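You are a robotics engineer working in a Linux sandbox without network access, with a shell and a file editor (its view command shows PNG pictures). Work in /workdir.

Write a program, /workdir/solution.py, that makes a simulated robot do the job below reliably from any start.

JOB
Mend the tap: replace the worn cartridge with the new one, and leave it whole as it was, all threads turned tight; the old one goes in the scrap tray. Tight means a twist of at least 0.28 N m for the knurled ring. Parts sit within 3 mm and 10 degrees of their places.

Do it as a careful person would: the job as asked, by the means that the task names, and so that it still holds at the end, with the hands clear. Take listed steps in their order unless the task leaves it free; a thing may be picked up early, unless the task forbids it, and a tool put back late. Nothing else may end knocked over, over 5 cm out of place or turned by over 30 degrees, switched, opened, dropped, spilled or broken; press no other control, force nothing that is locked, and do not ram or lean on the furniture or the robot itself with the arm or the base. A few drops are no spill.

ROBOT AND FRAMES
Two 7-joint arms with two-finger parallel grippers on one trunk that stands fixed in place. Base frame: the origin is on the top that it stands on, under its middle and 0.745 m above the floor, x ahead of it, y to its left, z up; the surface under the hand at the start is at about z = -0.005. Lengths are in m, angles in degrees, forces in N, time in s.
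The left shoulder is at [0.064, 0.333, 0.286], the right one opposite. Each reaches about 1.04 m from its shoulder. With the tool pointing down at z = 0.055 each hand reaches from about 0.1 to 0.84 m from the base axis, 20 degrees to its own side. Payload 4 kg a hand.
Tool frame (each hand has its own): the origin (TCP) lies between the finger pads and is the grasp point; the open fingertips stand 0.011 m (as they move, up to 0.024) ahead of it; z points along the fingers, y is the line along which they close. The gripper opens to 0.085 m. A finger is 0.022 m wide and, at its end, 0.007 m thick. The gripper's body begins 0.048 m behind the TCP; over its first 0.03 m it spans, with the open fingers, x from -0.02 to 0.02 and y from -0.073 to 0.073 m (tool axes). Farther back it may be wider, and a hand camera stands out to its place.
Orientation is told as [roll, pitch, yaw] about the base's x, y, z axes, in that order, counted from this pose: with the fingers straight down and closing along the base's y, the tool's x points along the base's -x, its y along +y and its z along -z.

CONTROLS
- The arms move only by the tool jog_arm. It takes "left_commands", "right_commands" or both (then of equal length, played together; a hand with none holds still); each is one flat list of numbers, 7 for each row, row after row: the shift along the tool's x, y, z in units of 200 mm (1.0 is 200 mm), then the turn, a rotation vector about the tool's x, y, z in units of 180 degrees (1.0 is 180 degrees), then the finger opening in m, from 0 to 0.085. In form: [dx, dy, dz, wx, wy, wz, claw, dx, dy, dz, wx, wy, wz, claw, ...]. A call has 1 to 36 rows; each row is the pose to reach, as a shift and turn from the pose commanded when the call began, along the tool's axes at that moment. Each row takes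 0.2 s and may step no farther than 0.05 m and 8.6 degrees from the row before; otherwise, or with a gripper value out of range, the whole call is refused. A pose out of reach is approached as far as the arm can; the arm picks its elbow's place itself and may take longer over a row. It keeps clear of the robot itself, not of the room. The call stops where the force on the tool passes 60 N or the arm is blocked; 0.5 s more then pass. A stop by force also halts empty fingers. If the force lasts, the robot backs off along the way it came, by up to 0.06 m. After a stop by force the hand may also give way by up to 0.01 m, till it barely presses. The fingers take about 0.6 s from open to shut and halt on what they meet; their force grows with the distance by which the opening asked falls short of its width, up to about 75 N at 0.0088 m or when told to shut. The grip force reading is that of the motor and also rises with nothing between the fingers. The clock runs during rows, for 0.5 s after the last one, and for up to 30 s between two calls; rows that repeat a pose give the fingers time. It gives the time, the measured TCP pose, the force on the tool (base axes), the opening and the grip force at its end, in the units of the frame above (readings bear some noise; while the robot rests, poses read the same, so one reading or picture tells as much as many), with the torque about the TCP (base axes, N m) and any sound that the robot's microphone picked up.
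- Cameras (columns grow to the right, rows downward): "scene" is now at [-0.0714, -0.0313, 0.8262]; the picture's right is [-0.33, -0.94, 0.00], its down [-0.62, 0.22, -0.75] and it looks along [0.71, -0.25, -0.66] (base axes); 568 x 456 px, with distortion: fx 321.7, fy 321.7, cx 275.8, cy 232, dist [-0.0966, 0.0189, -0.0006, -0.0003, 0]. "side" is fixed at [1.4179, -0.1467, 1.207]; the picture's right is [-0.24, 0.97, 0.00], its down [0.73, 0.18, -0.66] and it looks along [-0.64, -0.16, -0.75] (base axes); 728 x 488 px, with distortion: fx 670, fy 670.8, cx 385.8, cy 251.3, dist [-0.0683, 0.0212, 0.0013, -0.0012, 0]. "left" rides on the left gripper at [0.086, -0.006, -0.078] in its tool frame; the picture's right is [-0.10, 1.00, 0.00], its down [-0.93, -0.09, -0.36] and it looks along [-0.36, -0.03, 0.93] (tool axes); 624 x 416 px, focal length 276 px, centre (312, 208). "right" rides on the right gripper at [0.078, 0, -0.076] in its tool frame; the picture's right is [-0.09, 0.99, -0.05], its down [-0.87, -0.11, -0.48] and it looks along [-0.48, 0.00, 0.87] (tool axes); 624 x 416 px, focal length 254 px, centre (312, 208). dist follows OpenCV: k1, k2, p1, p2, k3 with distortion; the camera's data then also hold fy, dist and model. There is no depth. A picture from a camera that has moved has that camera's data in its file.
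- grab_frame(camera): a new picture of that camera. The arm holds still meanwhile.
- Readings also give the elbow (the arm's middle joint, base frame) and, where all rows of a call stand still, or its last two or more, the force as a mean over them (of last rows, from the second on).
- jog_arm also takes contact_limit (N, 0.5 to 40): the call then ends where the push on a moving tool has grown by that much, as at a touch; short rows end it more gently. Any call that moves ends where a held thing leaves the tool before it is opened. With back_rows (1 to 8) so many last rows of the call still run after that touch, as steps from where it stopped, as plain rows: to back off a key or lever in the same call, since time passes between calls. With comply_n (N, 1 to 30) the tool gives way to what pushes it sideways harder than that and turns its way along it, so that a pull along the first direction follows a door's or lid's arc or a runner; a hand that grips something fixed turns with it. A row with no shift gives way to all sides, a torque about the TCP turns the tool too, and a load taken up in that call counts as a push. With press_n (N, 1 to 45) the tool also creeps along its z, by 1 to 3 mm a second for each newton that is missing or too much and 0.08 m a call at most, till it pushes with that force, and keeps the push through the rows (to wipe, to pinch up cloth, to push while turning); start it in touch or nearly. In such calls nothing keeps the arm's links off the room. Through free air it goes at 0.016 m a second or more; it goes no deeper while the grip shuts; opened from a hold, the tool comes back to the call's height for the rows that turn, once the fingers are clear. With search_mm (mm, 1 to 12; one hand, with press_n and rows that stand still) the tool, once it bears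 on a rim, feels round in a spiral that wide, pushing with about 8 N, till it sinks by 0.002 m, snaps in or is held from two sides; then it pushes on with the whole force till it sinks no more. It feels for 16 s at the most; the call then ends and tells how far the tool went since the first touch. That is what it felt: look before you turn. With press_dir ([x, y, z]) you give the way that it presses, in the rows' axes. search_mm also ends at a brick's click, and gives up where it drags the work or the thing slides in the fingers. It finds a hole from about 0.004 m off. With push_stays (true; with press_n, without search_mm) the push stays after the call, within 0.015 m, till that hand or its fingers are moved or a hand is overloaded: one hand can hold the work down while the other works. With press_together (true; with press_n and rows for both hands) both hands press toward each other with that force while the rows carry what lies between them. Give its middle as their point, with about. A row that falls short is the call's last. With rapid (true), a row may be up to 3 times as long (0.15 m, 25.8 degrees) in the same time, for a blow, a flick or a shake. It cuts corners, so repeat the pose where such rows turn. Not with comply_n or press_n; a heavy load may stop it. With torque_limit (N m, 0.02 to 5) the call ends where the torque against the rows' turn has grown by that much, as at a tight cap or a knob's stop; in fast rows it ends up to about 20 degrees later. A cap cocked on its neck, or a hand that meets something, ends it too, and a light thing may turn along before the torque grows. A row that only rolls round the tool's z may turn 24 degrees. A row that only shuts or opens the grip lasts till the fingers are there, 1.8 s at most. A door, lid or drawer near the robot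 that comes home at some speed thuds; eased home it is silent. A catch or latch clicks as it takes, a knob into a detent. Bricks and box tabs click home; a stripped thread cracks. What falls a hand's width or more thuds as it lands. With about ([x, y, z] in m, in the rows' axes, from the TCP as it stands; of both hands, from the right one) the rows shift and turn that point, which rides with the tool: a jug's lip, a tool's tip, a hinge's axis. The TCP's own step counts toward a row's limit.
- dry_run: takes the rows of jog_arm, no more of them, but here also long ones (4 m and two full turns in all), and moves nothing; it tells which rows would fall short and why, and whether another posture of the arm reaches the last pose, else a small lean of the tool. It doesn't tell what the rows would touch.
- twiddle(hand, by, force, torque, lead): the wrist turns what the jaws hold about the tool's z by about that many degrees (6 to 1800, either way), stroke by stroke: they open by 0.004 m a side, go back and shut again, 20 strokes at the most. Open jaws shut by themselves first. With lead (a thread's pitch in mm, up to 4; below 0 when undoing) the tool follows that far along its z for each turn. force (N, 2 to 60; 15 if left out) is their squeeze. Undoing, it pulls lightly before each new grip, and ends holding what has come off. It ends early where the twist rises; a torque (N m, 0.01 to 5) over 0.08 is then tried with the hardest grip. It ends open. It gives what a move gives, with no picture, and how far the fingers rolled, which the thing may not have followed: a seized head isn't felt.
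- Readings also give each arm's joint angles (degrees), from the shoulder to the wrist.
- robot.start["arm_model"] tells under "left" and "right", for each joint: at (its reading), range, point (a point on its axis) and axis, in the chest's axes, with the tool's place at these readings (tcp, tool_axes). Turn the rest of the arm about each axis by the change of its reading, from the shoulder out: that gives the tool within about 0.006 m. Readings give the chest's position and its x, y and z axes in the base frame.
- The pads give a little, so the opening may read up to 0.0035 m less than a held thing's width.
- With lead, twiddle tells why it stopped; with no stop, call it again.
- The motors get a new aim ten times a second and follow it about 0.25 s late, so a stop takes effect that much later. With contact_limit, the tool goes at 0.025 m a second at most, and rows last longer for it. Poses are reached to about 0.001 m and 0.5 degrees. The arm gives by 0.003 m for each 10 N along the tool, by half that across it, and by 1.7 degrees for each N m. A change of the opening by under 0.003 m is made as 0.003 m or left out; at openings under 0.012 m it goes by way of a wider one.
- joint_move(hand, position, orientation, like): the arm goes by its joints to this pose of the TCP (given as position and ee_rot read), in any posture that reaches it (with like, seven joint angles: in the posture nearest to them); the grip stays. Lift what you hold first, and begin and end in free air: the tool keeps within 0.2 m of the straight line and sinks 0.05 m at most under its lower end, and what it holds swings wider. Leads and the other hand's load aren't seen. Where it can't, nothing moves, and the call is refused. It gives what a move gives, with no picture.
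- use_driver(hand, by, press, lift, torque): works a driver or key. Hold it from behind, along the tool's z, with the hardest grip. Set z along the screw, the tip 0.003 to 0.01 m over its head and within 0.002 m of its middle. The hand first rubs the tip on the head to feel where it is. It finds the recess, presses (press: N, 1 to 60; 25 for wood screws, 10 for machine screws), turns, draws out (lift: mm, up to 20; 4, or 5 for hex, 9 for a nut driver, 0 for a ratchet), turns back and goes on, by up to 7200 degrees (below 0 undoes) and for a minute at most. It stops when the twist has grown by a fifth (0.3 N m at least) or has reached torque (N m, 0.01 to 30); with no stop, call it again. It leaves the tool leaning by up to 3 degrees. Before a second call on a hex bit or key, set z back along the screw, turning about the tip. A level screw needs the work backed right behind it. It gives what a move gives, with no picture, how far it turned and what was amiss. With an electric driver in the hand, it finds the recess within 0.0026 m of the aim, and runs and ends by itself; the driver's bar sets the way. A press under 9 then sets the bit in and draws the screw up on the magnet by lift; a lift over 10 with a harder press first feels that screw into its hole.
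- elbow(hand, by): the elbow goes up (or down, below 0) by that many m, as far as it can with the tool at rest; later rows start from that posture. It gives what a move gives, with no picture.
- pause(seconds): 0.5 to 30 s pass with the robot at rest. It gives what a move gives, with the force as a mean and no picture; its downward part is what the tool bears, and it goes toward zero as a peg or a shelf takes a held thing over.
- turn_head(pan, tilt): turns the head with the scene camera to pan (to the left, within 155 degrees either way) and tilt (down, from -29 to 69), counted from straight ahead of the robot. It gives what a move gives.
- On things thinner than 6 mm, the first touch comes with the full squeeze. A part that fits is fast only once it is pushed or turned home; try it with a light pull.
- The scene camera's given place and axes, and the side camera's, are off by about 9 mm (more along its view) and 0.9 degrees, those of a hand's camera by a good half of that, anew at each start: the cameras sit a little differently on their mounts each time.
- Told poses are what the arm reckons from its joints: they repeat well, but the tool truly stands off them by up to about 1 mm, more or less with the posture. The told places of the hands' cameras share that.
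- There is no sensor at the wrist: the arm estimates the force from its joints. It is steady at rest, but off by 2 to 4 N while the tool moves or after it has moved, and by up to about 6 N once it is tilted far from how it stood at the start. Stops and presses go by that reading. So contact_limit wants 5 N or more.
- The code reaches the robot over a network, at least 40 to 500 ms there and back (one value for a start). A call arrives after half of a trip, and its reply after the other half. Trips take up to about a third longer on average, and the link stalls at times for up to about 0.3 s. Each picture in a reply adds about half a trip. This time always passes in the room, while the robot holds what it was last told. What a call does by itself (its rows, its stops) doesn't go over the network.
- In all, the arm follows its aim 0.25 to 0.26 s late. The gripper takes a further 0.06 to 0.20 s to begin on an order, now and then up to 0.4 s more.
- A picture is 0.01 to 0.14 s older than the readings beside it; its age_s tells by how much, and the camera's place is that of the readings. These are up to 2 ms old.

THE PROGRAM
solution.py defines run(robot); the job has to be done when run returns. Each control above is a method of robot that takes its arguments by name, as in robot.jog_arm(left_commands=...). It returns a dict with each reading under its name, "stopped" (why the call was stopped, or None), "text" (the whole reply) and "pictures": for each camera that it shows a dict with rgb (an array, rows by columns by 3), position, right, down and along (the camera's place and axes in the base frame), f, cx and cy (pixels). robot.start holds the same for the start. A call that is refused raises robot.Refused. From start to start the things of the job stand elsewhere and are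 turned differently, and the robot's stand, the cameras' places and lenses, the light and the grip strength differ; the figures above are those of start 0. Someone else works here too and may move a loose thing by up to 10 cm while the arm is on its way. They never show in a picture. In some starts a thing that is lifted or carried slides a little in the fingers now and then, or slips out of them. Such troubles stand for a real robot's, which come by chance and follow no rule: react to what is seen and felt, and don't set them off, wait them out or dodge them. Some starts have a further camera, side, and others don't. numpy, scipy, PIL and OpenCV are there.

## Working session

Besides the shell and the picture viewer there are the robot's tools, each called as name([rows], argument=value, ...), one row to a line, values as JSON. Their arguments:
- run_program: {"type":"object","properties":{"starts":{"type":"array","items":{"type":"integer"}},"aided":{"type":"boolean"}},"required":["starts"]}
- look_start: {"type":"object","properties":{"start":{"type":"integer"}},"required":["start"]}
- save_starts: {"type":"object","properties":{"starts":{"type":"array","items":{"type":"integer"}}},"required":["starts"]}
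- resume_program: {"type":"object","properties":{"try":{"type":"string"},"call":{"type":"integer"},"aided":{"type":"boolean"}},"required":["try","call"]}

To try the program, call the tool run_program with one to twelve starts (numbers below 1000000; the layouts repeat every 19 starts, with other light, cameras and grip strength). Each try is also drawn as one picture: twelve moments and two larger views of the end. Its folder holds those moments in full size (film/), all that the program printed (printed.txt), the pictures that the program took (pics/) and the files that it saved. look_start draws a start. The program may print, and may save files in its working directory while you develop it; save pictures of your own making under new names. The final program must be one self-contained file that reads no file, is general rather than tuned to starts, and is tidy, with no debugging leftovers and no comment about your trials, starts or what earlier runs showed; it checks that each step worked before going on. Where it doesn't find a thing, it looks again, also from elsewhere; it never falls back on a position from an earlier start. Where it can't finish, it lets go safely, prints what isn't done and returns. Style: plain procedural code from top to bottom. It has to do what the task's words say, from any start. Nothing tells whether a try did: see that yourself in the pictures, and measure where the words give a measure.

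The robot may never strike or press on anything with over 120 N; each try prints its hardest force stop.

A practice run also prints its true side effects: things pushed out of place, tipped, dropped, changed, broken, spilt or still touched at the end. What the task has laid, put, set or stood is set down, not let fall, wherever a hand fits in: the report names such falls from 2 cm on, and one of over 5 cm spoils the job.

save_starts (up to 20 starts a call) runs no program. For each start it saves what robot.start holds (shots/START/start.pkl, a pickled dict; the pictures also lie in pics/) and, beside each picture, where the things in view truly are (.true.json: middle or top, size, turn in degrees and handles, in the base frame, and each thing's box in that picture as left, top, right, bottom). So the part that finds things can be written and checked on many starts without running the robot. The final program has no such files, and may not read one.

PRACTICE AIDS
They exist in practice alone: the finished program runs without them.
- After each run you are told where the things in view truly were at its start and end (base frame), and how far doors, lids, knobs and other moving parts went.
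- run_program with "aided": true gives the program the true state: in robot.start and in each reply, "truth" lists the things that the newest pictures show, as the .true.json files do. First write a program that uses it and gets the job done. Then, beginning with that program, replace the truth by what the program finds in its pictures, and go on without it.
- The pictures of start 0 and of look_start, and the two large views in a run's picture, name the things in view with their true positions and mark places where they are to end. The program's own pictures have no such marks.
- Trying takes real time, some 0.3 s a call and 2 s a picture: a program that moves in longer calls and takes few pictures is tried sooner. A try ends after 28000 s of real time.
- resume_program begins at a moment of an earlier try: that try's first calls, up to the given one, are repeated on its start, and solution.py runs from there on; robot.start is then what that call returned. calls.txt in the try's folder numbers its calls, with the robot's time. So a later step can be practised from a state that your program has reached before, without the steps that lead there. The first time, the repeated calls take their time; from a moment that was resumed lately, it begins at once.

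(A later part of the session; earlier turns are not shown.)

```bash
cd /workdir && ls && cat build.sh && wc -l src/*.py && cat src/motion.py
```

```text
build.sh
dev.py
e1.py
e2.py
final.py
lg.sh
lib0.py
mont.py
old
pics
pm.py
runs
shots
sm.py
solution.py
src
start0
t1.py
t10.py
t11.py
t12.py
t2.py
t3.py
t4.py
t5.py
t6.py
t7.py
t8.py
t9.py
tmp
#!/bin/bash
# build.sh [final] | build.sh dev [extra.py]
cd /workdir; cat src/motion.py src/seeing0.py src/seeing1.py src/seeing2.py src/seeing3.py src/job.py > final.py
if [ "$1" = final ]; then cp final.py solution.py; else cat final.py src/debug.py $2 > solution.py; fi
python3 -c "import solution" && wc -l final.py; awk 'length>120{print FILENAME": "FNR" too long"}' final.py
   65 src/debug.py
  702 src/job.py
  350 src/motion.py
   42 src/seeing0.py
   51 src/seeing1.py
  103 src/seeing2.py
  123 src/seeing3.py
 1436 total
"""Mend a mixer tap: take off its lever, dome and ring, swap the cartridge, and put it together again.

Lengths are in m, except for the models of the things, which are in mm and are scaled to what the camera sees.
A thing's own frame has u along the spout (or its handle or rib), v to the left of that, and z up from its foot.
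"""
from itertools import combinations
from types import SimpleNamespace

import cv2
import numpy as np
from scipy import ndimage
from scipy.optimize import least_squares
from scipy.spatial import cKDTree
from scipy.spatial.transform import Rotation

FINGERS_DOWN = np.diag([-1.0, 1.0, -1.0])
UPRIGHT = np.zeros(3)
WRIST_TO_TCP = 0.31
WRIST_REACH = 0.705
SHUT, WIDE = 0.0, 0.085
CLEAR_OF_ROOM = 0.45        # height at which a hand passes over everything on the bench
CLEAR_OF_TAP = 0.225        # height above the mat at which a hand and its load pass over the tap

SLAB_BACK, SLAB_FRONT, SLAB_SIDE, SLAB_TOP = -49.5, 109.5, 99.4, 28.3
DOTS = np.array([[8.0, -4.8, 161.8], [8.0, 4.8, 161.8]])
PITCH = 0.0015
STROKE = 176
TIGHT = 0.5                 # N m; well over the twist asked for, since the reading is coarse

# size: outer diameter; width: between the pads; grip: of the fingertips above the foot; seat: of the foot on the tap;
# travel: how far it is lifted to come free; period: the turn after which the fingers fit it again.
PARTS = {
    "lever": SimpleNamespace(size=41, height=23.5, width=41, grip=3, seat=138, travel=21, period=180),
    "dome": SimpleNamespace(size=48, height=20, width=48, grip=3.5, seat=115, travel=21, period=15),
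    "ring": SimpleNamespace(size=41, height=17.5, width=40, grip=8.5, seat=110, travel=29, period=15),
    "worn cartridge": SimpleNamespace(size=35, height=72, width=24, grip=40, seat=78.5, travel=45, period=15),
    "new cartridge": SimpleNamespace(size=35, height=72, width=9, grip=57, seat=78.5, travel=45, period=90),
}


class Trouble(Exception):
    """A step did not work."""


# ---------------------------------------------------------------- geometry

def heading(degrees):
    return np.array([np.cos(np.radians(degrees)), np.sin(np.radians(degrees))])


def bearing(vector):
    return np.degrees(np.arctan2(vector[1], vector[0]))


def wrap(angle, period=360.0):
    return (angle + period / 2) % period - period / 2


def at(xy, z):
    return np.array([xy[0], xy[1], z])


def apart(first, second):
    """The level distance between places."""
    return np.linalg.norm(np.asarray(first)[..., :2] - np.asarray(second)[..., :2], axis=-1)


def turn(vector):
    return Rotation.from_rotvec(vector, degrees=True).as_matrix()


def twist_between(first, second):
    return Rotation.from_matrix(first.T @ second).as_rotvec(degrees=True)


def between(first, second, share):
    return first[0] + (second[0] - first[0]) * share, first[1] @ turn(twist_between(first[1], second[1]) * share)


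def tool_axes(yaw, lean=UPRIGHT):
    """The fingers down, turned by yaw and then leant by a level rotation vector."""
    return turn(lean) @ turn([0, 0, yaw]) @ FINGERS_DOWN


def lean_toward(way, degrees):
    """The lean that makes the fingers point a little along a level way."""
    return at(heading(way - 90), 0) * degrees


def box(u, v, z):
    return np.array([(a, b, c) for a in u for b in v for c in z], float)


def circle(radius, z, count=12):
    return np.array([at(radius * heading(a), z) for a in np.arange(count) * 360 / count])


def grid(middle, half, cell, z):
    """Points of a level square."""
    steps = np.arange(-round(half / cell), round(half / cell) + 1) * cell
    x, y = np.meshgrid(middle[0] + steps, middle[1] + steps)
    return np.dstack([x, y, np.full_like(x, z)])


def placed(points, xy, z, yaw, scale):
    """Points of a model in the base frame."""
    return at(xy, z) + np.asarray(points, float) * scale / 1000 @ turn([0, 0, yaw]).T


def on_tap(tap, points):
    return placed(points, tap.place, tap.floor, tap.yaw, tap.scale)


def level(tap, height):
    return tap.floor + height * tap.scale / 1000


def tip_length(opening):
    """How far the fingertips stand ahead of the TCP; they swing on links as they shut."""
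    return np.sqrt(0.05715 ** 2 - (opening / 2 - 0.0049) ** 2) - 0.0325


def hand_hulls(opening):
    """The fingers and the gripper's body as convex groups of points in the tool's frame."""
    gap, tip = opening / 2, tip_length(opening)
    pad = np.vstack([box((-0.011, 0.011), (gap, gap + 0.008), [tip]),
                     box((-0.014, 0.014), (gap, gap + 0.02), [tip - 0.04])])
    links = np.vstack([box((-0.02, 0.02), (gap, gap + 0.028), [tip - 0.04]),
                       box((-0.02, 0.02), (0, 0.07), [-0.075])])
    body = np.vstack([circle(0.038, -0.055), circle(0.045, -0.14)])
    return [hull * [1, side, 1] for hull in (pad, links) for side in (-1, 1)] + [body]


def hand_points(opening):
    """Points all over the hand, its camera and its wrist, in the tool's frame."""
    hulls = hand_hulls(opening) + [box((0.05, 0.105), (-0.05, 0.05), (-0.065, -0.11)),
                                   np.vstack([circle(0.046, -0.14), circle(0.046, -0.3)])]
    points = [np.linspace(a, b, 7) for hull in hulls for a, b in combinations(hull, 2)]
    return np.unique(np.round(np.vstack(points) / 0.004), axis=0) * 0.004


# ---------------------------------------------------------------- moving an arm

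def make_arm(robot, hand):
    arm = SimpleNamespace(robot=robot, hand=hand, model=robot.start["arm_model"][hand], reply=robot.start,
                          side=1 if hand == "left" else -1, opening=WIDE, held=None)
    arm.aim = pose(arm)
    return arm


def ask(arm, control, **arguments):
    """Use a control of the robot and keep its readings."""
    try:
        arm.reply = getattr(arm.robot, control)(**arguments)
    except arm.robot.Refused as refusal:
        raise Trouble(f"the robot refused a move ({refusal})") from None
    return arm.reply


def position(arm):
    return np.array(arm.reply[arm.hand + "_position"])


def pose(arm):
    angles = arm.reply[arm.hand + "_ee_rot"]
    return position(arm), Rotation.from_euler("xyz", angles, degrees=True).as_matrix() @ FINGERS_DOWN


def push(arm):
    """How hard the tool presses down; below 0 it pulls up."""
    return arm.reply[arm.hand + "_contact_force"][2]


def width(arm):
    return arm.reply[arm.hand + "_gripper_width"]


def yaw_and_lean(arm):
    now = arm.aim[1]
    normal = np.cross([0, 0, -1.0], now[:, 2])
    size = np.linalg.norm(normal)
    lean = normal / max(size, 1e-9) * np.degrees(np.arctan2(size, -now[2, 2]))
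    return bearing(-(turn(-lean) @ now)[:, 0]), lean


def shoulder(arm):
    return np.array(arm.reply["chest position"]) + at(arm.model["point"][0], arm.model["point"][1][2])


def outward(arm, place):
    return bearing(np.asarray(place)[:2] - shoulder(arm)[:2])


def wrist_angle(arm, place, yaw):
    """How far from the middle of its travel the wrist stands with the tool at this place and yaw."""
    return wrap(yaw - outward(arm, place) - 180)


def wrist_yaw(arm, place, angle=0.0):
    return outward(arm, place) + 180 + angle


def lean_to_reach(arm, place, yaw=0.0, point=(0, 0, 0), lean=UPRIGHT):
    """A lean, as near as may be to the given one, with which a point of the tool comfortably reaches a place."""
    for angle in sorted(np.arange(-40, 60, 0.5), key=abs):
        tried = lean + lean_toward(outward(arm, place), angle)
        wrist = place - tool_axes(yaw, tried) @ np.add(point, [0, 0, WRIST_TO_TCP]) - shoulder(arm)
        if np.hypot(*wrist[:2]) > 0.255 + 0.28 * wrist[2] and np.linalg.norm(wrist) < WRIST_REACH:
            return tried
    raise Trouble("a place is out of reach")


def miss(arm, wanted):
    """How far the tool stands off a pose, in mm and in degrees."""
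    place, frame = pose(arm)
    return np.linalg.norm(place - wanted[0]) * 1000, np.linalg.norm(twist_between(frame, wanted[1]))


def jog(arm, poses, **options):
    """Play rows through these poses and tell why they were stopped. arm.aim follows the pose last commanded."""
    place, frame = arm.aim
    numbers = []
    for p, r in poses:
        numbers += [*(frame.T @ (p - place) / 0.2), *(twist_between(frame, r) / 180), arm.opening]
    options[arm.hand + "_commands"] = [float(n) for n in numbers]
    reply = ask(arm, "jog_arm", **options)
    if "out of reach" in reply["text"] or "now the measured one" in reply["text"]:
        arm.aim = pose(arm)
    elif reply["stopped"]:
        line = [between(a, b, s) for a, b in zip([arm.aim] + poses, poses) for s in np.linspace(0, 1, 20)]
        arm.aim = min(line, key=lambda passed: np.hypot(*miss(arm, passed)))
    else:
        arm.aim = poses[-1]
    if arm.held and width(arm) < arm.held - 0.004:
        arm.held = None
        raise Trouble("a part slipped out of the fingers")
    return reply["stopped"]


def stand(arm, rows=1, **options):
    return jog(arm, [arm.aim] * rows, **options)


def grip(arm, opening):
    arm.opening, arm.held = min(opening, WIDE), None
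    stand(arm)
    return width(arm)


def shift(arm, rise, step, **options):
    """Go straight up or down."""
    count = int(np.clip(np.ceil(abs(rise) / step), 1, 36))
    return jog(arm, [(arm.aim[0] + [0, 0, rise * (i + 1) / count], arm.aim[1]) for i in range(count)], **options)


def roll(arm, degrees, step=12, lead=0.0, **options):
    """Turn about the tool's own axis, clockwise from above, sinking by lead for each full turn."""
    place, frame = arm.aim
    angles = np.linspace(0, degrees, int(np.ceil(abs(degrees) / step)) + 1)[1:]
    return jog(arm, [(place - [0, 0, lead * a / 360], frame @ turn([0, 0, a])) for a in angles], **options)


def raise_elbow(arm):
    """Bring the elbow back up when it has wandered to one side."""
    wrist = arm.aim[0] - WRIST_TO_TCP * arm.aim[1][:, 2]
    aside = (arm.reply[arm.hand + "_elbow"] - shoulder(arm))[:2] @ heading(outward(arm, wrist) + 90)
    if abs(aside) > 0.22 - 0.2 * apart(wrist, shoulder(arm)):
        ask(arm, "elbow", hand=arm.hand, by=0.3)
        arm.aim = pose(arm)


def move(arm, place, yaw=None, lean=None, step=0.03, rest=0):
    """Go straight through free air, turning the way that keeps the wrist off its stops."""
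    start = arm.aim[0]
    start_yaw, start_lean = yaw_and_lean(arm)
    lean = lean_to_reach(arm, place) if lean is None else lean
    by_joint = wrist_yaw(arm, start, -arm.side * arm.reply[arm.hand + "_joint angles"][6])
    start_yaw = by_joint + wrap(start_yaw - by_joint)
    kept = np.clip(start_yaw - wrist_yaw(arm, place), -160, 160)
    yaw = wrist_yaw(arm, place, kept if yaw is None else wrist_angle(arm, place, yaw))
    angle = abs(yaw - start_yaw) + np.linalg.norm(lean - start_lean)
    count = int(max(1, np.ceil(np.linalg.norm(place - start) / step), np.ceil(angle / 7.5)))
    poses = [(start + (place - start) * s,
              tool_axes(start_yaw + (yaw - start_yaw) * s, start_lean + (lean - start_lean) * s))
             for s in np.minimum(np.arange(1, count + rest + 1) / count, 1)]
    for first in range(0, len(poses), 18):
        leg = poses[first:first + 18]
        if jog(arm, leg):
            raise Trouble("the arm was " + arm.reply["stopped"])
        off, askew = miss(arm, leg[-1])
        arm.aim = between(arm.aim, pose(arm), 1.0 if off > 2 or askew > 1.2 else 0.1)
        if off > 15 or askew > 5:
            raise Trouble("the arm fell short of a pose")


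def move_exactly(arm, place, yaw, lean=UPRIGHT):
    for _ in range(3):
        move(arm, place, yaw, lean, step=0.02, rest=3)
        off, askew = miss(arm, (place, tool_axes(yaw, lean)))
        if off < 0.5 and askew < 0.4:
            return
        arm.aim = between(arm.aim, pose(arm), 0.7)


def swing(arm, way):
    """Swing the hand, high above the bench, till it stands this way from the shoulder with the elbow up."""
    move(arm, at(position(arm), CLEAR_OF_ROOM))
    begin = outward(arm, position(arm))
    for angle in np.linspace(begin, way, int(abs(way - begin) / 45) + 2)[1:]:
        place = at(shoulder(arm)[:2] + 0.45 * heading(angle), CLEAR_OF_ROOM)
        ask(arm, "joint_move", hand=arm.hand, position=place.tolist(), orientation=[0, 0, float(wrap(angle + 180))],
            like=[float(-arm.side * angle), 20, 0, 55, 0, 105, 0])
        arm.aim = pose(arm)
        if arm.reply["stopped"]:
            raise Trouble("the arm was " + arm.reply["stopped"])


def touch_down(arm, lowest):
    """Sink gently till something is met, and tell whether it was."""
    for _ in range(5):
        free = push(arm)
        if arm.aim[0][2] < lowest + 0.001 or not shift(arm, lowest - arm.aim[0][2], 0.0025, contact_limit=6):
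            return push(arm) - free > 3 and position(arm)[2] > lowest + 0.001
        met = position(arm)[2]
        shift(arm, -0.0025, 0.0025)
        if position(arm)[2] > met - 0.0012:
            return True
    return True


def press(arm, newtons):
    """Lean on what the tool touches, through the arm's own give."""
    for _ in range(10):
        missing = newtons - push(arm)
        if missing < 2.5 or shift(arm, -min(missing / 2600, 0.009), 0.002):
            break


def ease(arm):
    """Take the push or pull off, leaving the tool where it is."""
    shift(arm, position(arm)[2] - arm.aim[0][2], 0.005)


def pull(arm, height, newtons):
    """Rise slowly to a height, pulling no harder than this, and tell whether that was enough."""
    for _ in range(3):
        if not shift(arm, height - arm.aim[0][2], 0.00125, contact_limit=newtons):
            return True
        ease(arm)
    return False
```

```bash
cd /workdir && cat src/job.py
```

```text
# ---------------------------------------------------------------- looking about

def rise(job):
    """Go straight up till the hand and its load are clear of the tap."""
    z = job.tap.floor + CLEAR_OF_TAP
    if job.arm.aim[0][2] < z - 0.01:
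        move(job.arm, at(job.arm.aim[0], z), step=0.02)


def travel(job, place, yaw=None, lean=None):
    """Rise, then cross to a place above the things."""
    rise(job)
    if apart(place, job.arm.aim[0]) > 0.1:
        raise_elbow(job.arm)
    move(job.arm, place, yaw, lean, rest=1)
    raise_elbow(job.arm)


def hover(job, place, yaw=None, lean=None):
    travel(job, at(place, job.tap.floor + CLEAR_OF_TAP), yaw, lean)


def look(job):
    """A picture from the working hand, with the hand itself masked out."""
    arm = job.arm
    view = make_view(arm.robot.grab_frame(camera=arm.hand)["pictures"][arm.hand], job.fix)
    place, frame = pose(arm)
    view.clear = clear_of(view, [place + hull @ frame.T for hull in hand_hulls(width(arm))], 10)
    return view


def look_down_on(job, place, height=0.3, angle=0):
    """A picture with the hand's camera straight above a place and the wrist near this angle, as reach allows."""
    arm = job.arm
    reach = np.clip(apart(place, shoulder(arm)), 0.28, 0.9)
    eye = at(shoulder(arm)[:2] + reach * heading(outward(arm, place)), job.tap.floor + height)
    slant = np.degrees(np.arccos(job.gaze[2]))
    for tried in sorted(range(-130, 131, 10), key=lambda other: abs(other - angle)):
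        yaw = wrist_yaw(arm, eye, tried)
        lean = lean_to_reach(arm, eye, yaw, job.eye, lean_toward(yaw + 180, max(0, slant - 20)))
        if (tool_axes(yaw, lean) @ job.gaze)[2] < -np.cos(np.radians(26)):
            break
    tcp = eye - tool_axes(yaw, lean) @ job.eye
    travel(job, at(tcp, max(tcp[2], job.tap.floor + CLEAR_OF_TAP)), yaw, lean)
    return look(job)


def spot(job, view, name, near, reach):
    """Where a picture shows the tray or a part standing on the mat, or None."""
    tap = job.tap
    view = SimpleNamespace(**vars(view))
    view.clear = clear_of(view, tap_hulls(tap)[:2], 2)
    read_cues(view, job.mat)
    if name == "tray":
        return find_tray(view, near, reach, tap.floor)
    if name in ("lever", "dome"):
        hub, yaw, score = find_lever(view, near, reach, tap.floor, tap.scale)
        if name == "lever":
            return SimpleNamespace(place=hub, yaw=yaw) if score > 0.22 else None
        if score > 0.22:
            view.cues["edge"] *= clear_of(view, [placed(circle(22, 22), hub, tap.floor, 0, tap.scale)], 1)[..., None]
    place, score = find_round(view, name, near, reach, tap.floor, tap.scale)
    yaw = find_rib(view, place, tap.floor, tap.scale) if name == "new cartridge" else 0
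    return SimpleNamespace(place=place, yaw=yaw) if score > 0.42 else None


def locate(job, name):
    """Find a thing from straight above: first where it was last known to be, then all over the mat."""
    places = list(on_tap(job.tap, box((0, 150), (-210, 210, 0), [0]))[:, :2])
    if name in job.loose:
        places = [job.loose[name].place] * 2 + sorted(places, key=lambda place: apart(place, job.loose[name].place))
    for tried, place in enumerate(places):
        for angle in ((0, 40, -40), (-50, 20, 60))[tried % 2]:
            view = look_down_on(job, place, angle=angle)
            thing = spot(job, view, name, place, 0.15)
            if thing is None:
                break
            if apart(thing.place, place) < 0.02 and thing.yaw is not None:
                job.loose[name] = thing
                return thing
            place = thing.place
    raise Trouble(f"the {name} is not to be found")


def work_yaw(job, way=0):
    """The yaw over the tap that has the camera look from this side of the spout, as far as the wrist allows."""
    angle = wrist_angle(job.arm, job.tap.place, job.tap.yaw + 180) + way
    return wrist_yaw(job.arm, job.tap.place, np.clip(angle, -135, 135))


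def search_tap(job):
    """Look for the slab from high above where it is thought to be, and around there."""
    for u, v in ((70, 0), (70, 120), (70, -120), (190, 0)):
        view = look_down_on(job, on_tap(job.tap, [u, v, 0]), 0.42)
        score, place, yaw = search_slab(view, job.tap.place, 0.16, job.tap.floor, job.tap.yaw + np.arange(-60, 61, 3))
        if score > 0.35:
            job.tap.place, job.tap.yaw = place, yaw
            return view
    raise Trouble("the tap is not to be found")


def follow_tap(job):
    """Hover over the column and see where the tap stands now; it is loose and shifts as it is worked on."""
    for _ in range(4):
        hover(job, job.tap.place, work_yaw(job), UPRIGHT)
        seen = track_slab(look(job), job.tap)
        if seen is None:
            job.tap = track_slab(search_tap(job), job.tap, (16, 5)) or job.tap
            continue
        job.tap.place, job.tap.yaw = seen.place + job.felt_offset, seen.yaw
        if apart(job.tap.place, position(job.arm)) < 0.005:
            return
    raise Trouble("the tap is not seen well enough")


def glance(robot, arms):
    """The tap as the head's camera shows it, with that picture."""
    picture = robot.start["pictures"]["scene"]
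    for pan in (0, -40, 40, None):
        view = make_view(picture)
        score, place, yaw = search_slab(view, [0.5, 0], 0.65, 0.0, np.arange(-90, 90, 10))
        if score > 0.4:
            way = bearing(place)
            return SimpleNamespace(place=place, yaw=way + wrap(yaw - way, 180), floor=0.0, scale=1.0), view
        if pan is None:
            raise Trouble("the tap is not to be found")
        for arm in arms:
            swing(arm, 90 * arm.side)
        robot.turn_head(pan=pan, tilt=45)
        picture = robot.grab_frame(camera="scene")["pictures"]["scene"]


def choose_hand(job, robot):
    """Give the work to the arm that reaches it best, and put the other one aside."""
    arms = [make_arm(robot, hand) for hand in ("left", "right")]
    mounts = {arm.hand: pose(arm) for arm in arms}
    job.tap, view = glance(robot, arms)
    job.mat = around_slab(job.tap)
    for name in ("tray", "new cartridge"):
        if thing := spot(job, view, name, job.tap.place, 0.36):
            job.loose[name] = thing

    def strain(arm):
        reach = apart(shoulder(arm), job.tap.place)
        others = [apart(shoulder(arm), thing.place) for thing in job.loose.values()]
        return reach + 10 * max(abs(reach - 0.45) - 0.15, 0) + sum(max(abs(d - 0.48) - 0.2, 0) for d in others)

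    job.arm, job.helper = sorted(arms, key=strain)
    camera, (place, frame) = robot.start["pictures"][job.arm.hand], mounts[job.arm.hand]
    job.eye, job.gaze = (camera["position"] - place) @ frame, camera["along"] @ frame
    swing(job.helper, 90 * job.helper.side)
    swing(job.arm, outward(job.arm, job.tap.place))


def sound(job, place, z, margin, opening=SHUT):
    """Touch a top that is within margin of the height z with the fingertips, and tell its height."""
    arm, tip = job.arm, tip_length(opening)
    grip(arm, opening)
    move(arm, at(place, z + tip + margin), lean=UPRIGHT, rest=1)
    if not touch_down(arm, z + tip - margin):
        raise Trouble("the fingertips met nothing where a top should be")
    ease(arm)
    return position(arm)[2] - tip


def survey(job):
    """Measure the tap, and the hand's camera by it; map the mat and find what stands on it."""
    arm = job.arm
    views = [search_tap(job)]
    views += [look_down_on(job, on_tap(job.tap, [110, v, 0]), 0.36) for v in (150, -150)]
    for angle, height in ((-110, 0.27), (110, CLEAR_OF_TAP), (0, CLEAR_OF_TAP)):
        yaw = wrist_yaw(arm, job.tap.place, angle)
        travel(job, on_tap(job.tap, [37, 0, 0]) + at(0.025 * heading(yaw), height), yaw)
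        views.append(look(job))
    job.tap, job.fix, agreement = calibrate(views, job.tap, job.fix)
    if agreement < 40 or abs(job.tap.scale - 1) > 0.2:
        raise Trouble("the pictures of the tap don't agree")
    hub = PARTS["lever"].seat + PARTS["lever"].height
    hover(job, job.tap.place, work_yaw(job), UPRIGHT)
    touches = [(hub, sound(job, job.tap.place, level(job.tap, hub), 0.025))]
    job.tap, job.fix, _ = calibrate(views, job.tap, job.fix, touches)
    job.mat, job.room = find_mat([read_cues(view, around_slab(job.tap)) for view in views], job.tap)
    for name in ("tray", "new cartridge"):
        seen = (spot(job, view, name, view.place, 0.22) for view in views[1:3])
        job.loose[name] = next(filter(None, seen), None) or locate(job, name)
    bare = free_place(job, "ring")
    hover(job, bare)
    touches.append((0, sound(job, bare, job.tap.floor, 0.012)))
    job.tap, job.fix, _ = calibrate(views, job.tap, job.fix, touches)


# ---------------------------------------------------------------- making room

def outline(job, name, thing):
    """Points round the top of a loose thing."""
    if name == "tray":
        u, v = (np.linspace(-side / 2, side / 2, 9) * 1000 for side in thing.sides)
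        return placed(box(u, v, [21]), thing.place, job.tap.floor, thing.yaw, 1.0)
    points = circle(PARTS[name].size / 2, PARTS[name].height)
    if name == "lever":
        points = np.vstack([points, box(range(25, 90, 10), (-10, 10), [26])])
    return placed(points, thing.place, job.tap.floor, thing.yaw or 0, job.tap.scale)


def obstacles(job, but=None):
    """Points all over the tap and the loose things but one."""
    slab = box(np.linspace(SLAB_BACK, SLAB_FRONT, 21), np.linspace(-SLAB_SIDE, SLAB_SIDE, 26), [SLAB_TOP])
    tap = np.vstack([slab, circle(24, 135), circle(6, 152), box(range(30, 150, 10), (-13, 13), [112])])
    tops = np.vstack([on_tap(job.tap, tap)] + [outline(job, *item) for item in job.loose.items() if item[0] != but])
    points = np.vstack([tops - [0, 0, depth] for depth in np.arange(0, 0.16, 0.008)])
    return points[points[:, 2] > job.tap.floor]


def clearance(tree, points, place, frame):
    return tree.query(place + points @ frame.T)[0].min()


def free_place(job, name):
    """A bare place on the mat, in easy reach and with room for the hand, where a part can wait."""
    places = job.mat[job.room > 0.025][::3] if len(job.mat) else []
    if not len(places):
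        raise Trouble("there is no room on the mat")
    shape = outline(job, name, SimpleNamespace(place=np.zeros(2), yaw=job.tap.yaw))[:, :2]
    rims = places[:, None, :2] + shape
    others = obstacles(job, name)
    off_mat, nearest = cKDTree(job.mat[:, :2]).query(rims)
    edge = (job.room[nearest] - off_mat).min(1)
    gap = cKDTree(others[:, :2]).query(rims)[0].min(1)
    tall = cKDTree(others[others[:, 2] > job.tap.floor + 0.06, :2]).query(places[:, :2])[0]
    reach = apart(places, shoulder(job.arm))
    wants = [3 * (0.015 - edge), 0.3 * (0.04 - edge), 3 * (0.03 - gap), 0.055 - gap, 2 * (0.13 - tall),
             10 * (abs(reach - 0.48) - 0.19), abs(reach - 0.48) - 0.12]
    return places[(np.maximum(wants, 0).sum(0) + 0.1 * apart(places, job.tap.place)).argmin(), :2]


def grip_yaws(job, name, thing, z):
    """The yaws at which to squeeze a part on the mat; two, square to each other, centre it. The last one holds it."""
    arm, part = job.arm, PARTS[name]
    tree, points = cKDTree(obstacles(job, name)), hand_points(open_for(job, part))
    angles = np.arange(-155, 156, 5)
    room = [min(clearance(tree, points, at(thing.place, z), tool_axes(wrist_yaw(arm, thing.place, a))), 0.02)
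            for a in angles]
    choices = []
    for offset in np.arange(0, 360, part.period):
        last = wrist_angle(arm, thing.place, thing.yaw + offset)
        at_tap = wrist_angle(arm, job.tap.place, job.tap.yaw + offset) if part.period >= 90 else 0
        for first in (last,) if name == "lever" else (last, last - 90, last + 90):
            wrist = max(abs(first), abs(last), abs(at_tap))
            least = np.interp(np.linspace(first, last, 10), angles, room).min()
            if wrist < 155:
                merit = least - 0.00005 * wrist + (0.02 if first != last and least > 0.005 else 0)
                choices.append((merit, [last] if first == last else [first, last]))
    if not choices:
        raise Trouble(f"the wrist can't turn to the {name}")
    return [wrist_yaw(arm, thing.place, angle) for angle in max(choices)[1]]


# ---------------------------------------------------------------- handling parts

def open_for(job, part):
    return max(part.width * job.tap.scale / 1000 + 0.014, 0.028)


def grip_place(job, part, place, foot, lean=UPRIGHT):
    """Where the TCP is when it holds a part whose foot is at this height over the mat."""
    along = tool_axes(0, lean)[:, 2]
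    tips = at(place, level(job.tap, foot + max(part.grip, 2 + 12 * np.hypot(*along[:2]))))
    return tips - along * tip_length(part.width * job.tap.scale / 1000)


def come_over(job, part, tcp, yaw, lean=UPRIGHT):
    """Stand with the fingertips just above a part that is to be held at tcp."""
    move(job.arm, tcp + [0, 0, (part.height - part.grip + 14) / 1000], yaw, lean, step=0.025, rest=1)


def squeeze(job, part, tcp, yaw, lean=UPRIGHT):
    """Sink round a part with care and shut the fingers; tells whether the part is between them."""
    arm = job.arm
    if touch_down(arm, tcp[2]):
        raise Trouble("the fingers came down on something")
    move_exactly(arm, tcp, yaw, lean)
    return abs(grip(arm, SHUT) - part.width * job.tap.scale / 1000) < 0.004


def hold(job, name):
    job.arm.held, job.in_hand = width(job.arm), name


def set_down(job, part, tcp, yaw, lean=UPRIGHT):
    """Lower the held part till it stands."""
    hover(job, tcp, yaw)
    move(job.arm, tcp + [0, 0, 0.018], yaw, lean, step=0.025, rest=1)
    if not touch_down(job.arm, tcp[2] - 0.012):
        raise Trouble("a part found nothing to stand on")
    ease(job.arm)


def let_go(job):
    """Open the fingers and draw them up off the part."""
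    grip(job.arm, width(job.arm) + 0.014)
    shift(job.arm, 0.04, 0.015)


def park(job, name, lean=UPRIGHT, part=None):
    """Stand the held part on the mat; the lever lies as it did on the tap."""
    part, place = part or PARTS[name], free_place(job, name)
    tcp = grip_place(job, part, place, 0, lean)
    thing = SimpleNamespace(place=place, yaw=job.tap.yaw)
    if lean.any():
        yaw = yaw_and_lean(job.arm)[0]
    else:
        yaw = job.tap.yaw + job.held_turn if name == "lever" else grip_yaws(job, name, thing, tcp[2])[-1]
    set_down(job, part, tcp, yaw, lean)
    job.loose[name] = thing
    let_go(job)


def still_there(job, name, thing):
    """A last look at a part from just above it."""
    seen = spot(job, look(job), name, thing.place, 0.012)
    if seen is None or apart(seen.place, thing.place) > 0.006:
        raise Trouble(f"the {name} is no longer where it was seen")
    return seen.place


def bring_nearer(job, name, thing, lean):
    """Move a part that only a leaning hand reaches to a better place. A cartridge is taken by its neck for that."""
    arm, part = job.arm, PARTS[name.replace("new", "worn")]
    yaw = wrist_yaw(arm, thing.place)
    yaw += wrap(thing.yaw - yaw, part.period)
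    tcp = grip_place(job, part, thing.place, 0, lean)
    hover(job, tcp, yaw)
    come_over(job, part, tcp + [0, 0, 0.01], yaw, lean)
    still_there(job, name, thing)
    grip(arm, open_for(job, part))
    if not squeeze(job, part, tcp, yaw, lean):
        raise Trouble(f"the fingers missed the {name}")
    hold(job, name)
    shift(arm, 0.03, 0.01)
    park(job, name, lean, part)


def fetch(job, name):
    """Pick a part off the mat, upright and centred between the fingers."""
    arm, part = job.arm, PARTS[name]
    rise(job)
    arm.opening = WIDE
    thing = locate(job, name)
    lean = lean_to_reach(arm, at(thing.place, level(job.tap, part.height + 45)))
    if np.linalg.norm(lean) > 2:
        bring_nearer(job, name, thing, lean)
        rise(job)
        arm.opening = WIDE
        thing = locate(job, name)
    tcp = grip_place(job, part, thing.place, 0)
    yaws = grip_yaws(job, name, thing, tcp[2])
    hover(job, tcp, yaws[0])
    arm.opening = min(part.size / 1000 + 0.03, WIDE)
    come_over(job, part, tcp, yaws[0])
    tcp[:2] = (thing.place + still_there(job, name, thing)) / 2
    for yaw in yaws:
        grip(arm, open_for(job, part))
        if not squeeze(job, part, tcp, yaw):
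            raise Trouble(f"the fingers missed the {name}")
    hold(job, name)
    job.held_turn = yaws[-1] - thing.yaw
    shift(arm, 0.02, 0.005)


# ---------------------------------------------------------------- taking the tap apart

def helper_side(job):
    """1 if the other arm is on the tap's left, -1 if on its right."""
    return np.sign(heading(job.tap.yaw + 90) @ (shoulder(job.helper) - shoulder(job.arm))[:2])


def hold_tap_down(job):
    """Press the other hand's fingertips on the slab beside the column, leaning away from the working hand."""
    helper, tap, side = job.helper, job.tap, helper_side(job)
    tips, tip = on_tap(tap, [0, 52 * side, SLAB_TOP]), [0, 0, tip_length(SHUT)]
    place, frame = pose(job.arm)
    things, worker = cKDTree(obstacles(job)), cKDTree(place + hand_points(width(job.arm)) @ frame.T)
    points = hand_points(SHUT)
    points = points[points[:, 2] < -0.03]
    choices = []
    for slant in (20, 26, 32):
        for yaw in wrist_yaw(helper, tips, np.arange(-135, 136, 15)):
            lean = lean_to_reach(helper, tips, yaw, tip, lean_toward(tap.yaw - 90 * side, slant))
            axes = tool_axes(yaw, lean)
            tcp = tips - axes @ tip
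            room = min(2 * clearance(things, points, tcp, axes), clearance(worker, points, tcp, axes), 0.05)
            choices.append((room - 0.0002 * slant, tcp, yaw, lean))
    _, tcp, yaw, lean = max(choices, key=lambda choice: choice[0])
    aside = at(heading(tap.yaw + 90 * side), 0)
    helper.opening = SHUT
    swing(helper, outward(helper, tips) + 45 * helper.side)
    job.way_back = [helper.aim[0]]
    for place in (at(tcp + 0.09 * aside, 0.38), tcp + 0.09 * aside + [0, 0, 0.08]):
        move(helper, place, yaw, lean_to_reach(helper, place, yaw, lean=lean))
        ask(helper, "elbow", hand=helper.hand, by=0.3)
        helper.aim = pose(helper)
        job.way_back.append(place)
    move(helper, tcp + [0, 0, 0.012], yaw, lean, step=0.015, rest=1)
    job.way_back.append(helper.aim[0])
    free = push(helper)
    if not touch_down(helper, tcp[2] - 0.01):
        raise Trouble("the other hand did not meet the slab")
    press(helper, free + 38)


def release_tap(job):
    """Take the other hand back the way it came."""
    helper = job.helper
    if job.way_back:
        ease(helper)
        while job.way_back:
            place, (yaw, lean) = job.way_back.pop(), yaw_and_lean(helper)
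            move(helper, place, yaw, lean_to_reach(helper, place, yaw, lean=lean if job.way_back else UPRIGHT))
        swing(helper, 90 * helper.side)


def draw_out(job, name):
    """Draw the held part off the tap. If it sits so tight that the loose tap would come along, hold that down."""
    clear = job.arm.aim[0][2] + PARTS[name].travel * job.tap.scale / 1000
    if not pull(job.arm, clear, 11):
        hold_tap_down(job)
        came = pull(job.arm, clear, 40)
        release_tap(job)
        if not came:
            raise Trouble(f"the {name} is stuck")


def feel_column(job, tcp):
    """Squeeze the ring from two sides, which tells the column's place better than the camera can."""
    arm, part, yaw = job.arm, PARTS["ring"], wrist_yaw(job.arm, tcp, 45)
    felt = tcp.copy()
    come_over(job, part, tcp, yaw)
    for yaw in (yaw, yaw - 90):
        if not squeeze(job, part, felt, yaw):
            raise Trouble("the fingers missed the ring")
        stand(arm, 2)
        closing = pose(arm)[1][:, 1]
        felt += closing * (closing @ (position(arm) - felt))
        grip(arm, open_for(job, part))
    follow_tap(job)
    if apart(felt, job.tap.place) < 0.005:
        job.felt_offset, job.tap.place = job.felt_offset + felt[:2] - job.tap.place, felt[:2]


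def turn_back(job, tcp, angle):
    """Open the fingers round the ring and bring the wrist back to this angle for the next stroke."""
    arm = job.arm
    ease(arm)
    grip(arm, open_for(job, PARTS["ring"]))
    back = -arm.side * arm.reply[arm.hand + "_joint angles"][6] - angle
    back += wrap(yaw_and_lean(arm)[0] - wrist_yaw(arm, tcp, angle) - back)
    if abs(back) > 12:
        roll(arm, np.clip(back, -STROKE, STROKE))
    move(arm, tcp, wrist_yaw(arm, tcp, angle), UPRIGHT, rest=1)


def unscrew(job, tcp):
    """Undo the ring, which the fingers are shut on, till it lifts. Pressing keeps the tap still as it breaks loose."""
    arm = job.arm
    press(arm, 22)
    roll(arm, -40, 5, PITCH)
    ease(arm)
    for stroke in range(16):
        roll(arm, -STROKE + (40 if stroke == 0 else 0), lead=PITCH)
        tcp = tcp + [0, 0, PITCH * STROKE / 360 if stroke < 8 else 0]
        if stroke >= 2:
            before, free = position(arm)[2], push(arm)
            shift(arm, 0.0045, 0.0025)
            if position(arm)[2] > before + 0.003 and push(arm) > min(free, 0) - 6:
                hold(job, "ring")
                if pull(arm, before + PARTS["ring"].travel / 1000, 11):
                    return
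        turn_back(job, tcp, -STROKE / 2)
        grip(arm, SHUT)
    raise Trouble("the ring does not come off")


def take_off(job, name):
    """Take a part off the tap; tells whether it was still on it."""
    arm, part = job.arm, PARTS[name]
    follow_tap(job)
    arm.opening = open_for(job, part)
    if name == "ring":
        feel_column(job, grip_place(job, part, job.tap.place, part.seat))
    tcp = grip_place(job, part, job.tap.place, part.seat)
    yaw = work_yaw(job, -90 * helper_side(job))
    if name == "lever":
        yaw = wrist_yaw(arm, tcp, wrap(wrist_angle(arm, tcp, job.tap.yaw), 180))
    if name == "ring":
        yaw = wrist_yaw(arm, tcp, -STROKE / 2)
    move(arm, arm.aim[0], yaw, UPRIGHT)
    come_over(job, part, tcp, yaw)
    if not squeeze(job, part, tcp, yaw):
        let_go(job)
        return False
    job.held_turn = yaw - job.tap.yaw
    if name == "ring":
        unscrew(job, tcp)
    else:
        hold(job, name)
        draw_out(job, name)
    return True


def put_aside(job, name):
    if name not in job.loose and take_off(job, name):
        park(job, name)
    else:
        locate(job, name)


def scrap(job, name):
    """Take the worn cartridge out and stand it in the tray."""
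    arm, part = job.arm, PARTS[name]
    if name in job.loose or not take_off(job, name):
        fetch(job, name)
    for _ in range(3):
        tray = locate(job, "tray")
        foot = [0, 0, grip_place(job, part, tray.place, 0)[2] - job.tap.floor]
        bottom, yaw = at(tray.place, level(job.tap, 4)), wrist_yaw(arm, tray.place)
        lean = lean_to_reach(arm, bottom + [0, 0, 0.02], yaw, foot)
        axes = tool_axes(yaw, lean)
        set_down(job, part, bottom - axes @ foot + [0, 0, 0.018 * np.hypot(*axes[:2, 2])], yaw, lean)
        view = read_cues(look(job), job.mat)
        pixels = project(view, placed(circle(33, 8, 36), tray.place, job.tap.floor, 0, job.tap.scale))
        if sample(view.cues["red"], pixels).sum() > 0.6 * sample(view.clear, pixels).sum():
            job.loose[name] = SimpleNamespace(place=tray.place, yaw=0)
            return let_go(job)
    raise Trouble("the tray is not under the worn cartridge")


# ---------------------------------------------------------------- putting it together

def fit_on(job, name, yaw, slack, newtons):
    """Lower the held part onto the tap and press it in, till it is within slack of its seat."""
    arm, part = job.arm, PARTS[name]
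    home = grip_place(job, part, job.tap.place, part.seat)
    move(arm, at(home, arm.aim[0][2]), yaw, UPRIGHT)
    move_exactly(arm, home + [0, 0, (part.travel + 4) / 1000], yaw)
    for twist in (5, -10, None):
        touch_down(arm, home[2] - 0.008)
        if position(arm)[2] > home[2] + slack:
            ease(arm)
            stand(arm, 5, press_n=12, search_mm=4)
            arm.aim = pose(arm)
            touch_down(arm, home[2] - 0.012)
        press(arm, newtons)
        if position(arm)[2] < home[2] + slack:
            return
        ease(arm)
        if twist is None:
            raise Trouble(f"the {name} does not go in")
        shift(arm, 0.004, 0.002)
        roll(arm, twist)


def check_seat(job, name):
    """Feel the top of a part on the tap; if it stands proud, press it home."""
    part = PARTS[name]
    top = level(job.tap, part.seat + part.height)
    opening = 0.029 * job.tap.scale if name in ("ring", "dome") else SHUT
    follow_tap(job)
    proud = sound(job, job.tap.place, top, 0.018, opening) - top
    if proud > 0.0012 and name != "ring":
        press(job.arm, 45)
        ease(job.arm)
        proud = position(job.arm)[2] - tip_length(opening) - top
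    shift(job.arm, 0.03, 0.015)
    if abs(proud) > 0.0022:
        raise Trouble(f"the {name} sits {proud * 1000:.0f} mm off its height")


def tighten(job):
    """Turn the ring on in small steps from a fresh grip, and tell whether it came to hold against a firm twist."""
    arm = job.arm
    free = arm.reply[arm.hand + "_torque"][2]
    grip(arm, SHUT)
    press(arm, 22)
    for _ in range(10):
        roll(arm, 5, 2.5, PITCH)
        twists, lags = [], []
        for _ in range(2):
            stand(arm)
            twists.append(arm.reply[arm.hand + "_torque"][2] - free)
            lags.append(twist_between(pose(arm)[1], arm.aim[1])[2])
        if np.mean(twists) > TIGHT and np.mean(lags) > 1.7 * TIGHT:
            return True
    return False


def screw_down(job):
    """Screw the ring, which lies on its thread between the fingers, down till it is tight."""
    arm, part = job.arm, PARTS["ring"]
    tcp = grip_place(job, part, position(arm), part.seat)
    for _ in range(16):
        stopped = roll(arm, STROKE, lead=PITCH, torque_limit=0.3)
        turn_back(job, tcp, STROKE / 2)
        if stopped:
            if tighten(job):
                return
            turn_back(job, tcp, STROKE / 2)
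        grip(arm, SHUT)
        press(arm, 10)
    raise Trouble("the ring does not come tight")


def put_on(job, name):
    """Fetch a part from the mat, or afresh from the tap if it sat wrong there, and fit it."""
    arm = job.arm
    if name not in job.loose:
        put_aside(job, name)
    fetch(job, name)
    follow_tap(job)
    if name == "ring":
        fit_on(job, name, wrist_yaw(arm, job.tap.place, STROKE / 2), 0.013, 10)
        del job.loose[name]
        screw_down(job)
    else:
        yaw = work_yaw(job) if name == "dome" else job.tap.yaw + job.held_turn
        fit_on(job, name, yaw, 0.008, 42)
        del job.loose[name]
    ease(arm)
    let_go(job)
    check_seat(job, name)


def finish(job):
    """See that the lever points along the spout, and take the hand away."""
    tap = job.tap
    job.arm.opening = WIDE
    for angle in (0, 50, -50):
        view = read_cues(look_down_on(job, on_tap(tap, [60, 0, 0]), 0.33, angle), job.mat)
        hub, yaw, score = find_lever(view, tap.place, 0.02, level(tap, PARTS["lever"].seat), tap.scale)
        if score > 0.22 and apart(hub, tap.place) < 0.004 and abs(wrap(yaw - tap.yaw)) < 8:
            return
    raise Trouble("the lever is not seen in its place")


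# ---------------------------------------------------------------- the job

def get_clear(job):
    """After trouble: stand what the hand holds on the mat, let go of what is fast, and take both hands away."""
    arm = job.arm
    release_tap(job)
    ease(arm)
    if arm.held and pull(arm, min(arm.aim[0][2] + 0.045, job.tap.floor + CLEAR_OF_TAP), 11):
        park(job, job.in_hand)
    elif arm.opening < WIDE:
        grip(arm, width(arm) + 0.012)
    rise(job)


STEPS = [
    ("measure the tap", survey),
    ("take the lever off", put_aside, "lever"),
    ("take the dome off", put_aside, "dome"),
    ("unscrew the ring", put_aside, "ring"),
    ("put the worn cartridge in the tray", scrap, "worn cartridge"),
    ("put the new cartridge in", put_on, "new cartridge"),
    ("screw the ring tight", put_on, "ring"),
    ("put the dome on", put_on, "dome"),
    ("put the lever on", put_on, "lever"),
    ("check the whole tap", finish),
]


def try_step(job, title, step, *arguments):
    """Do a step, beginning it again after trouble, and tell whether it worked."""
    for _ in range(4):
        try:
            if job.arm.held:
                get_clear(job)
            step(job, *arguments)
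            return True
        except Trouble as trouble:
            print(f"Trying to {title}: {trouble}.")
        try:
            get_clear(job)
        except Trouble as trouble:
            print(f"Trying to get clear: {trouble}.")
    return False


def run(robot):
    job = SimpleNamespace(fix=np.zeros(6), felt_offset=np.zeros(2), loose={}, way_back=[])
    try:
        choose_hand(job, robot)
    except Trouble as trouble:
        print(f"Nothing is done: {trouble}.")
        return
    for done, step in enumerate(STEPS):
        if not try_step(job, *step):
            print("Not done: " + "; ".join(title for title, *_ in STEPS[done:]) + ".")
            return
    print("The tap is mended, and the worn cartridge is in the tray.")
```

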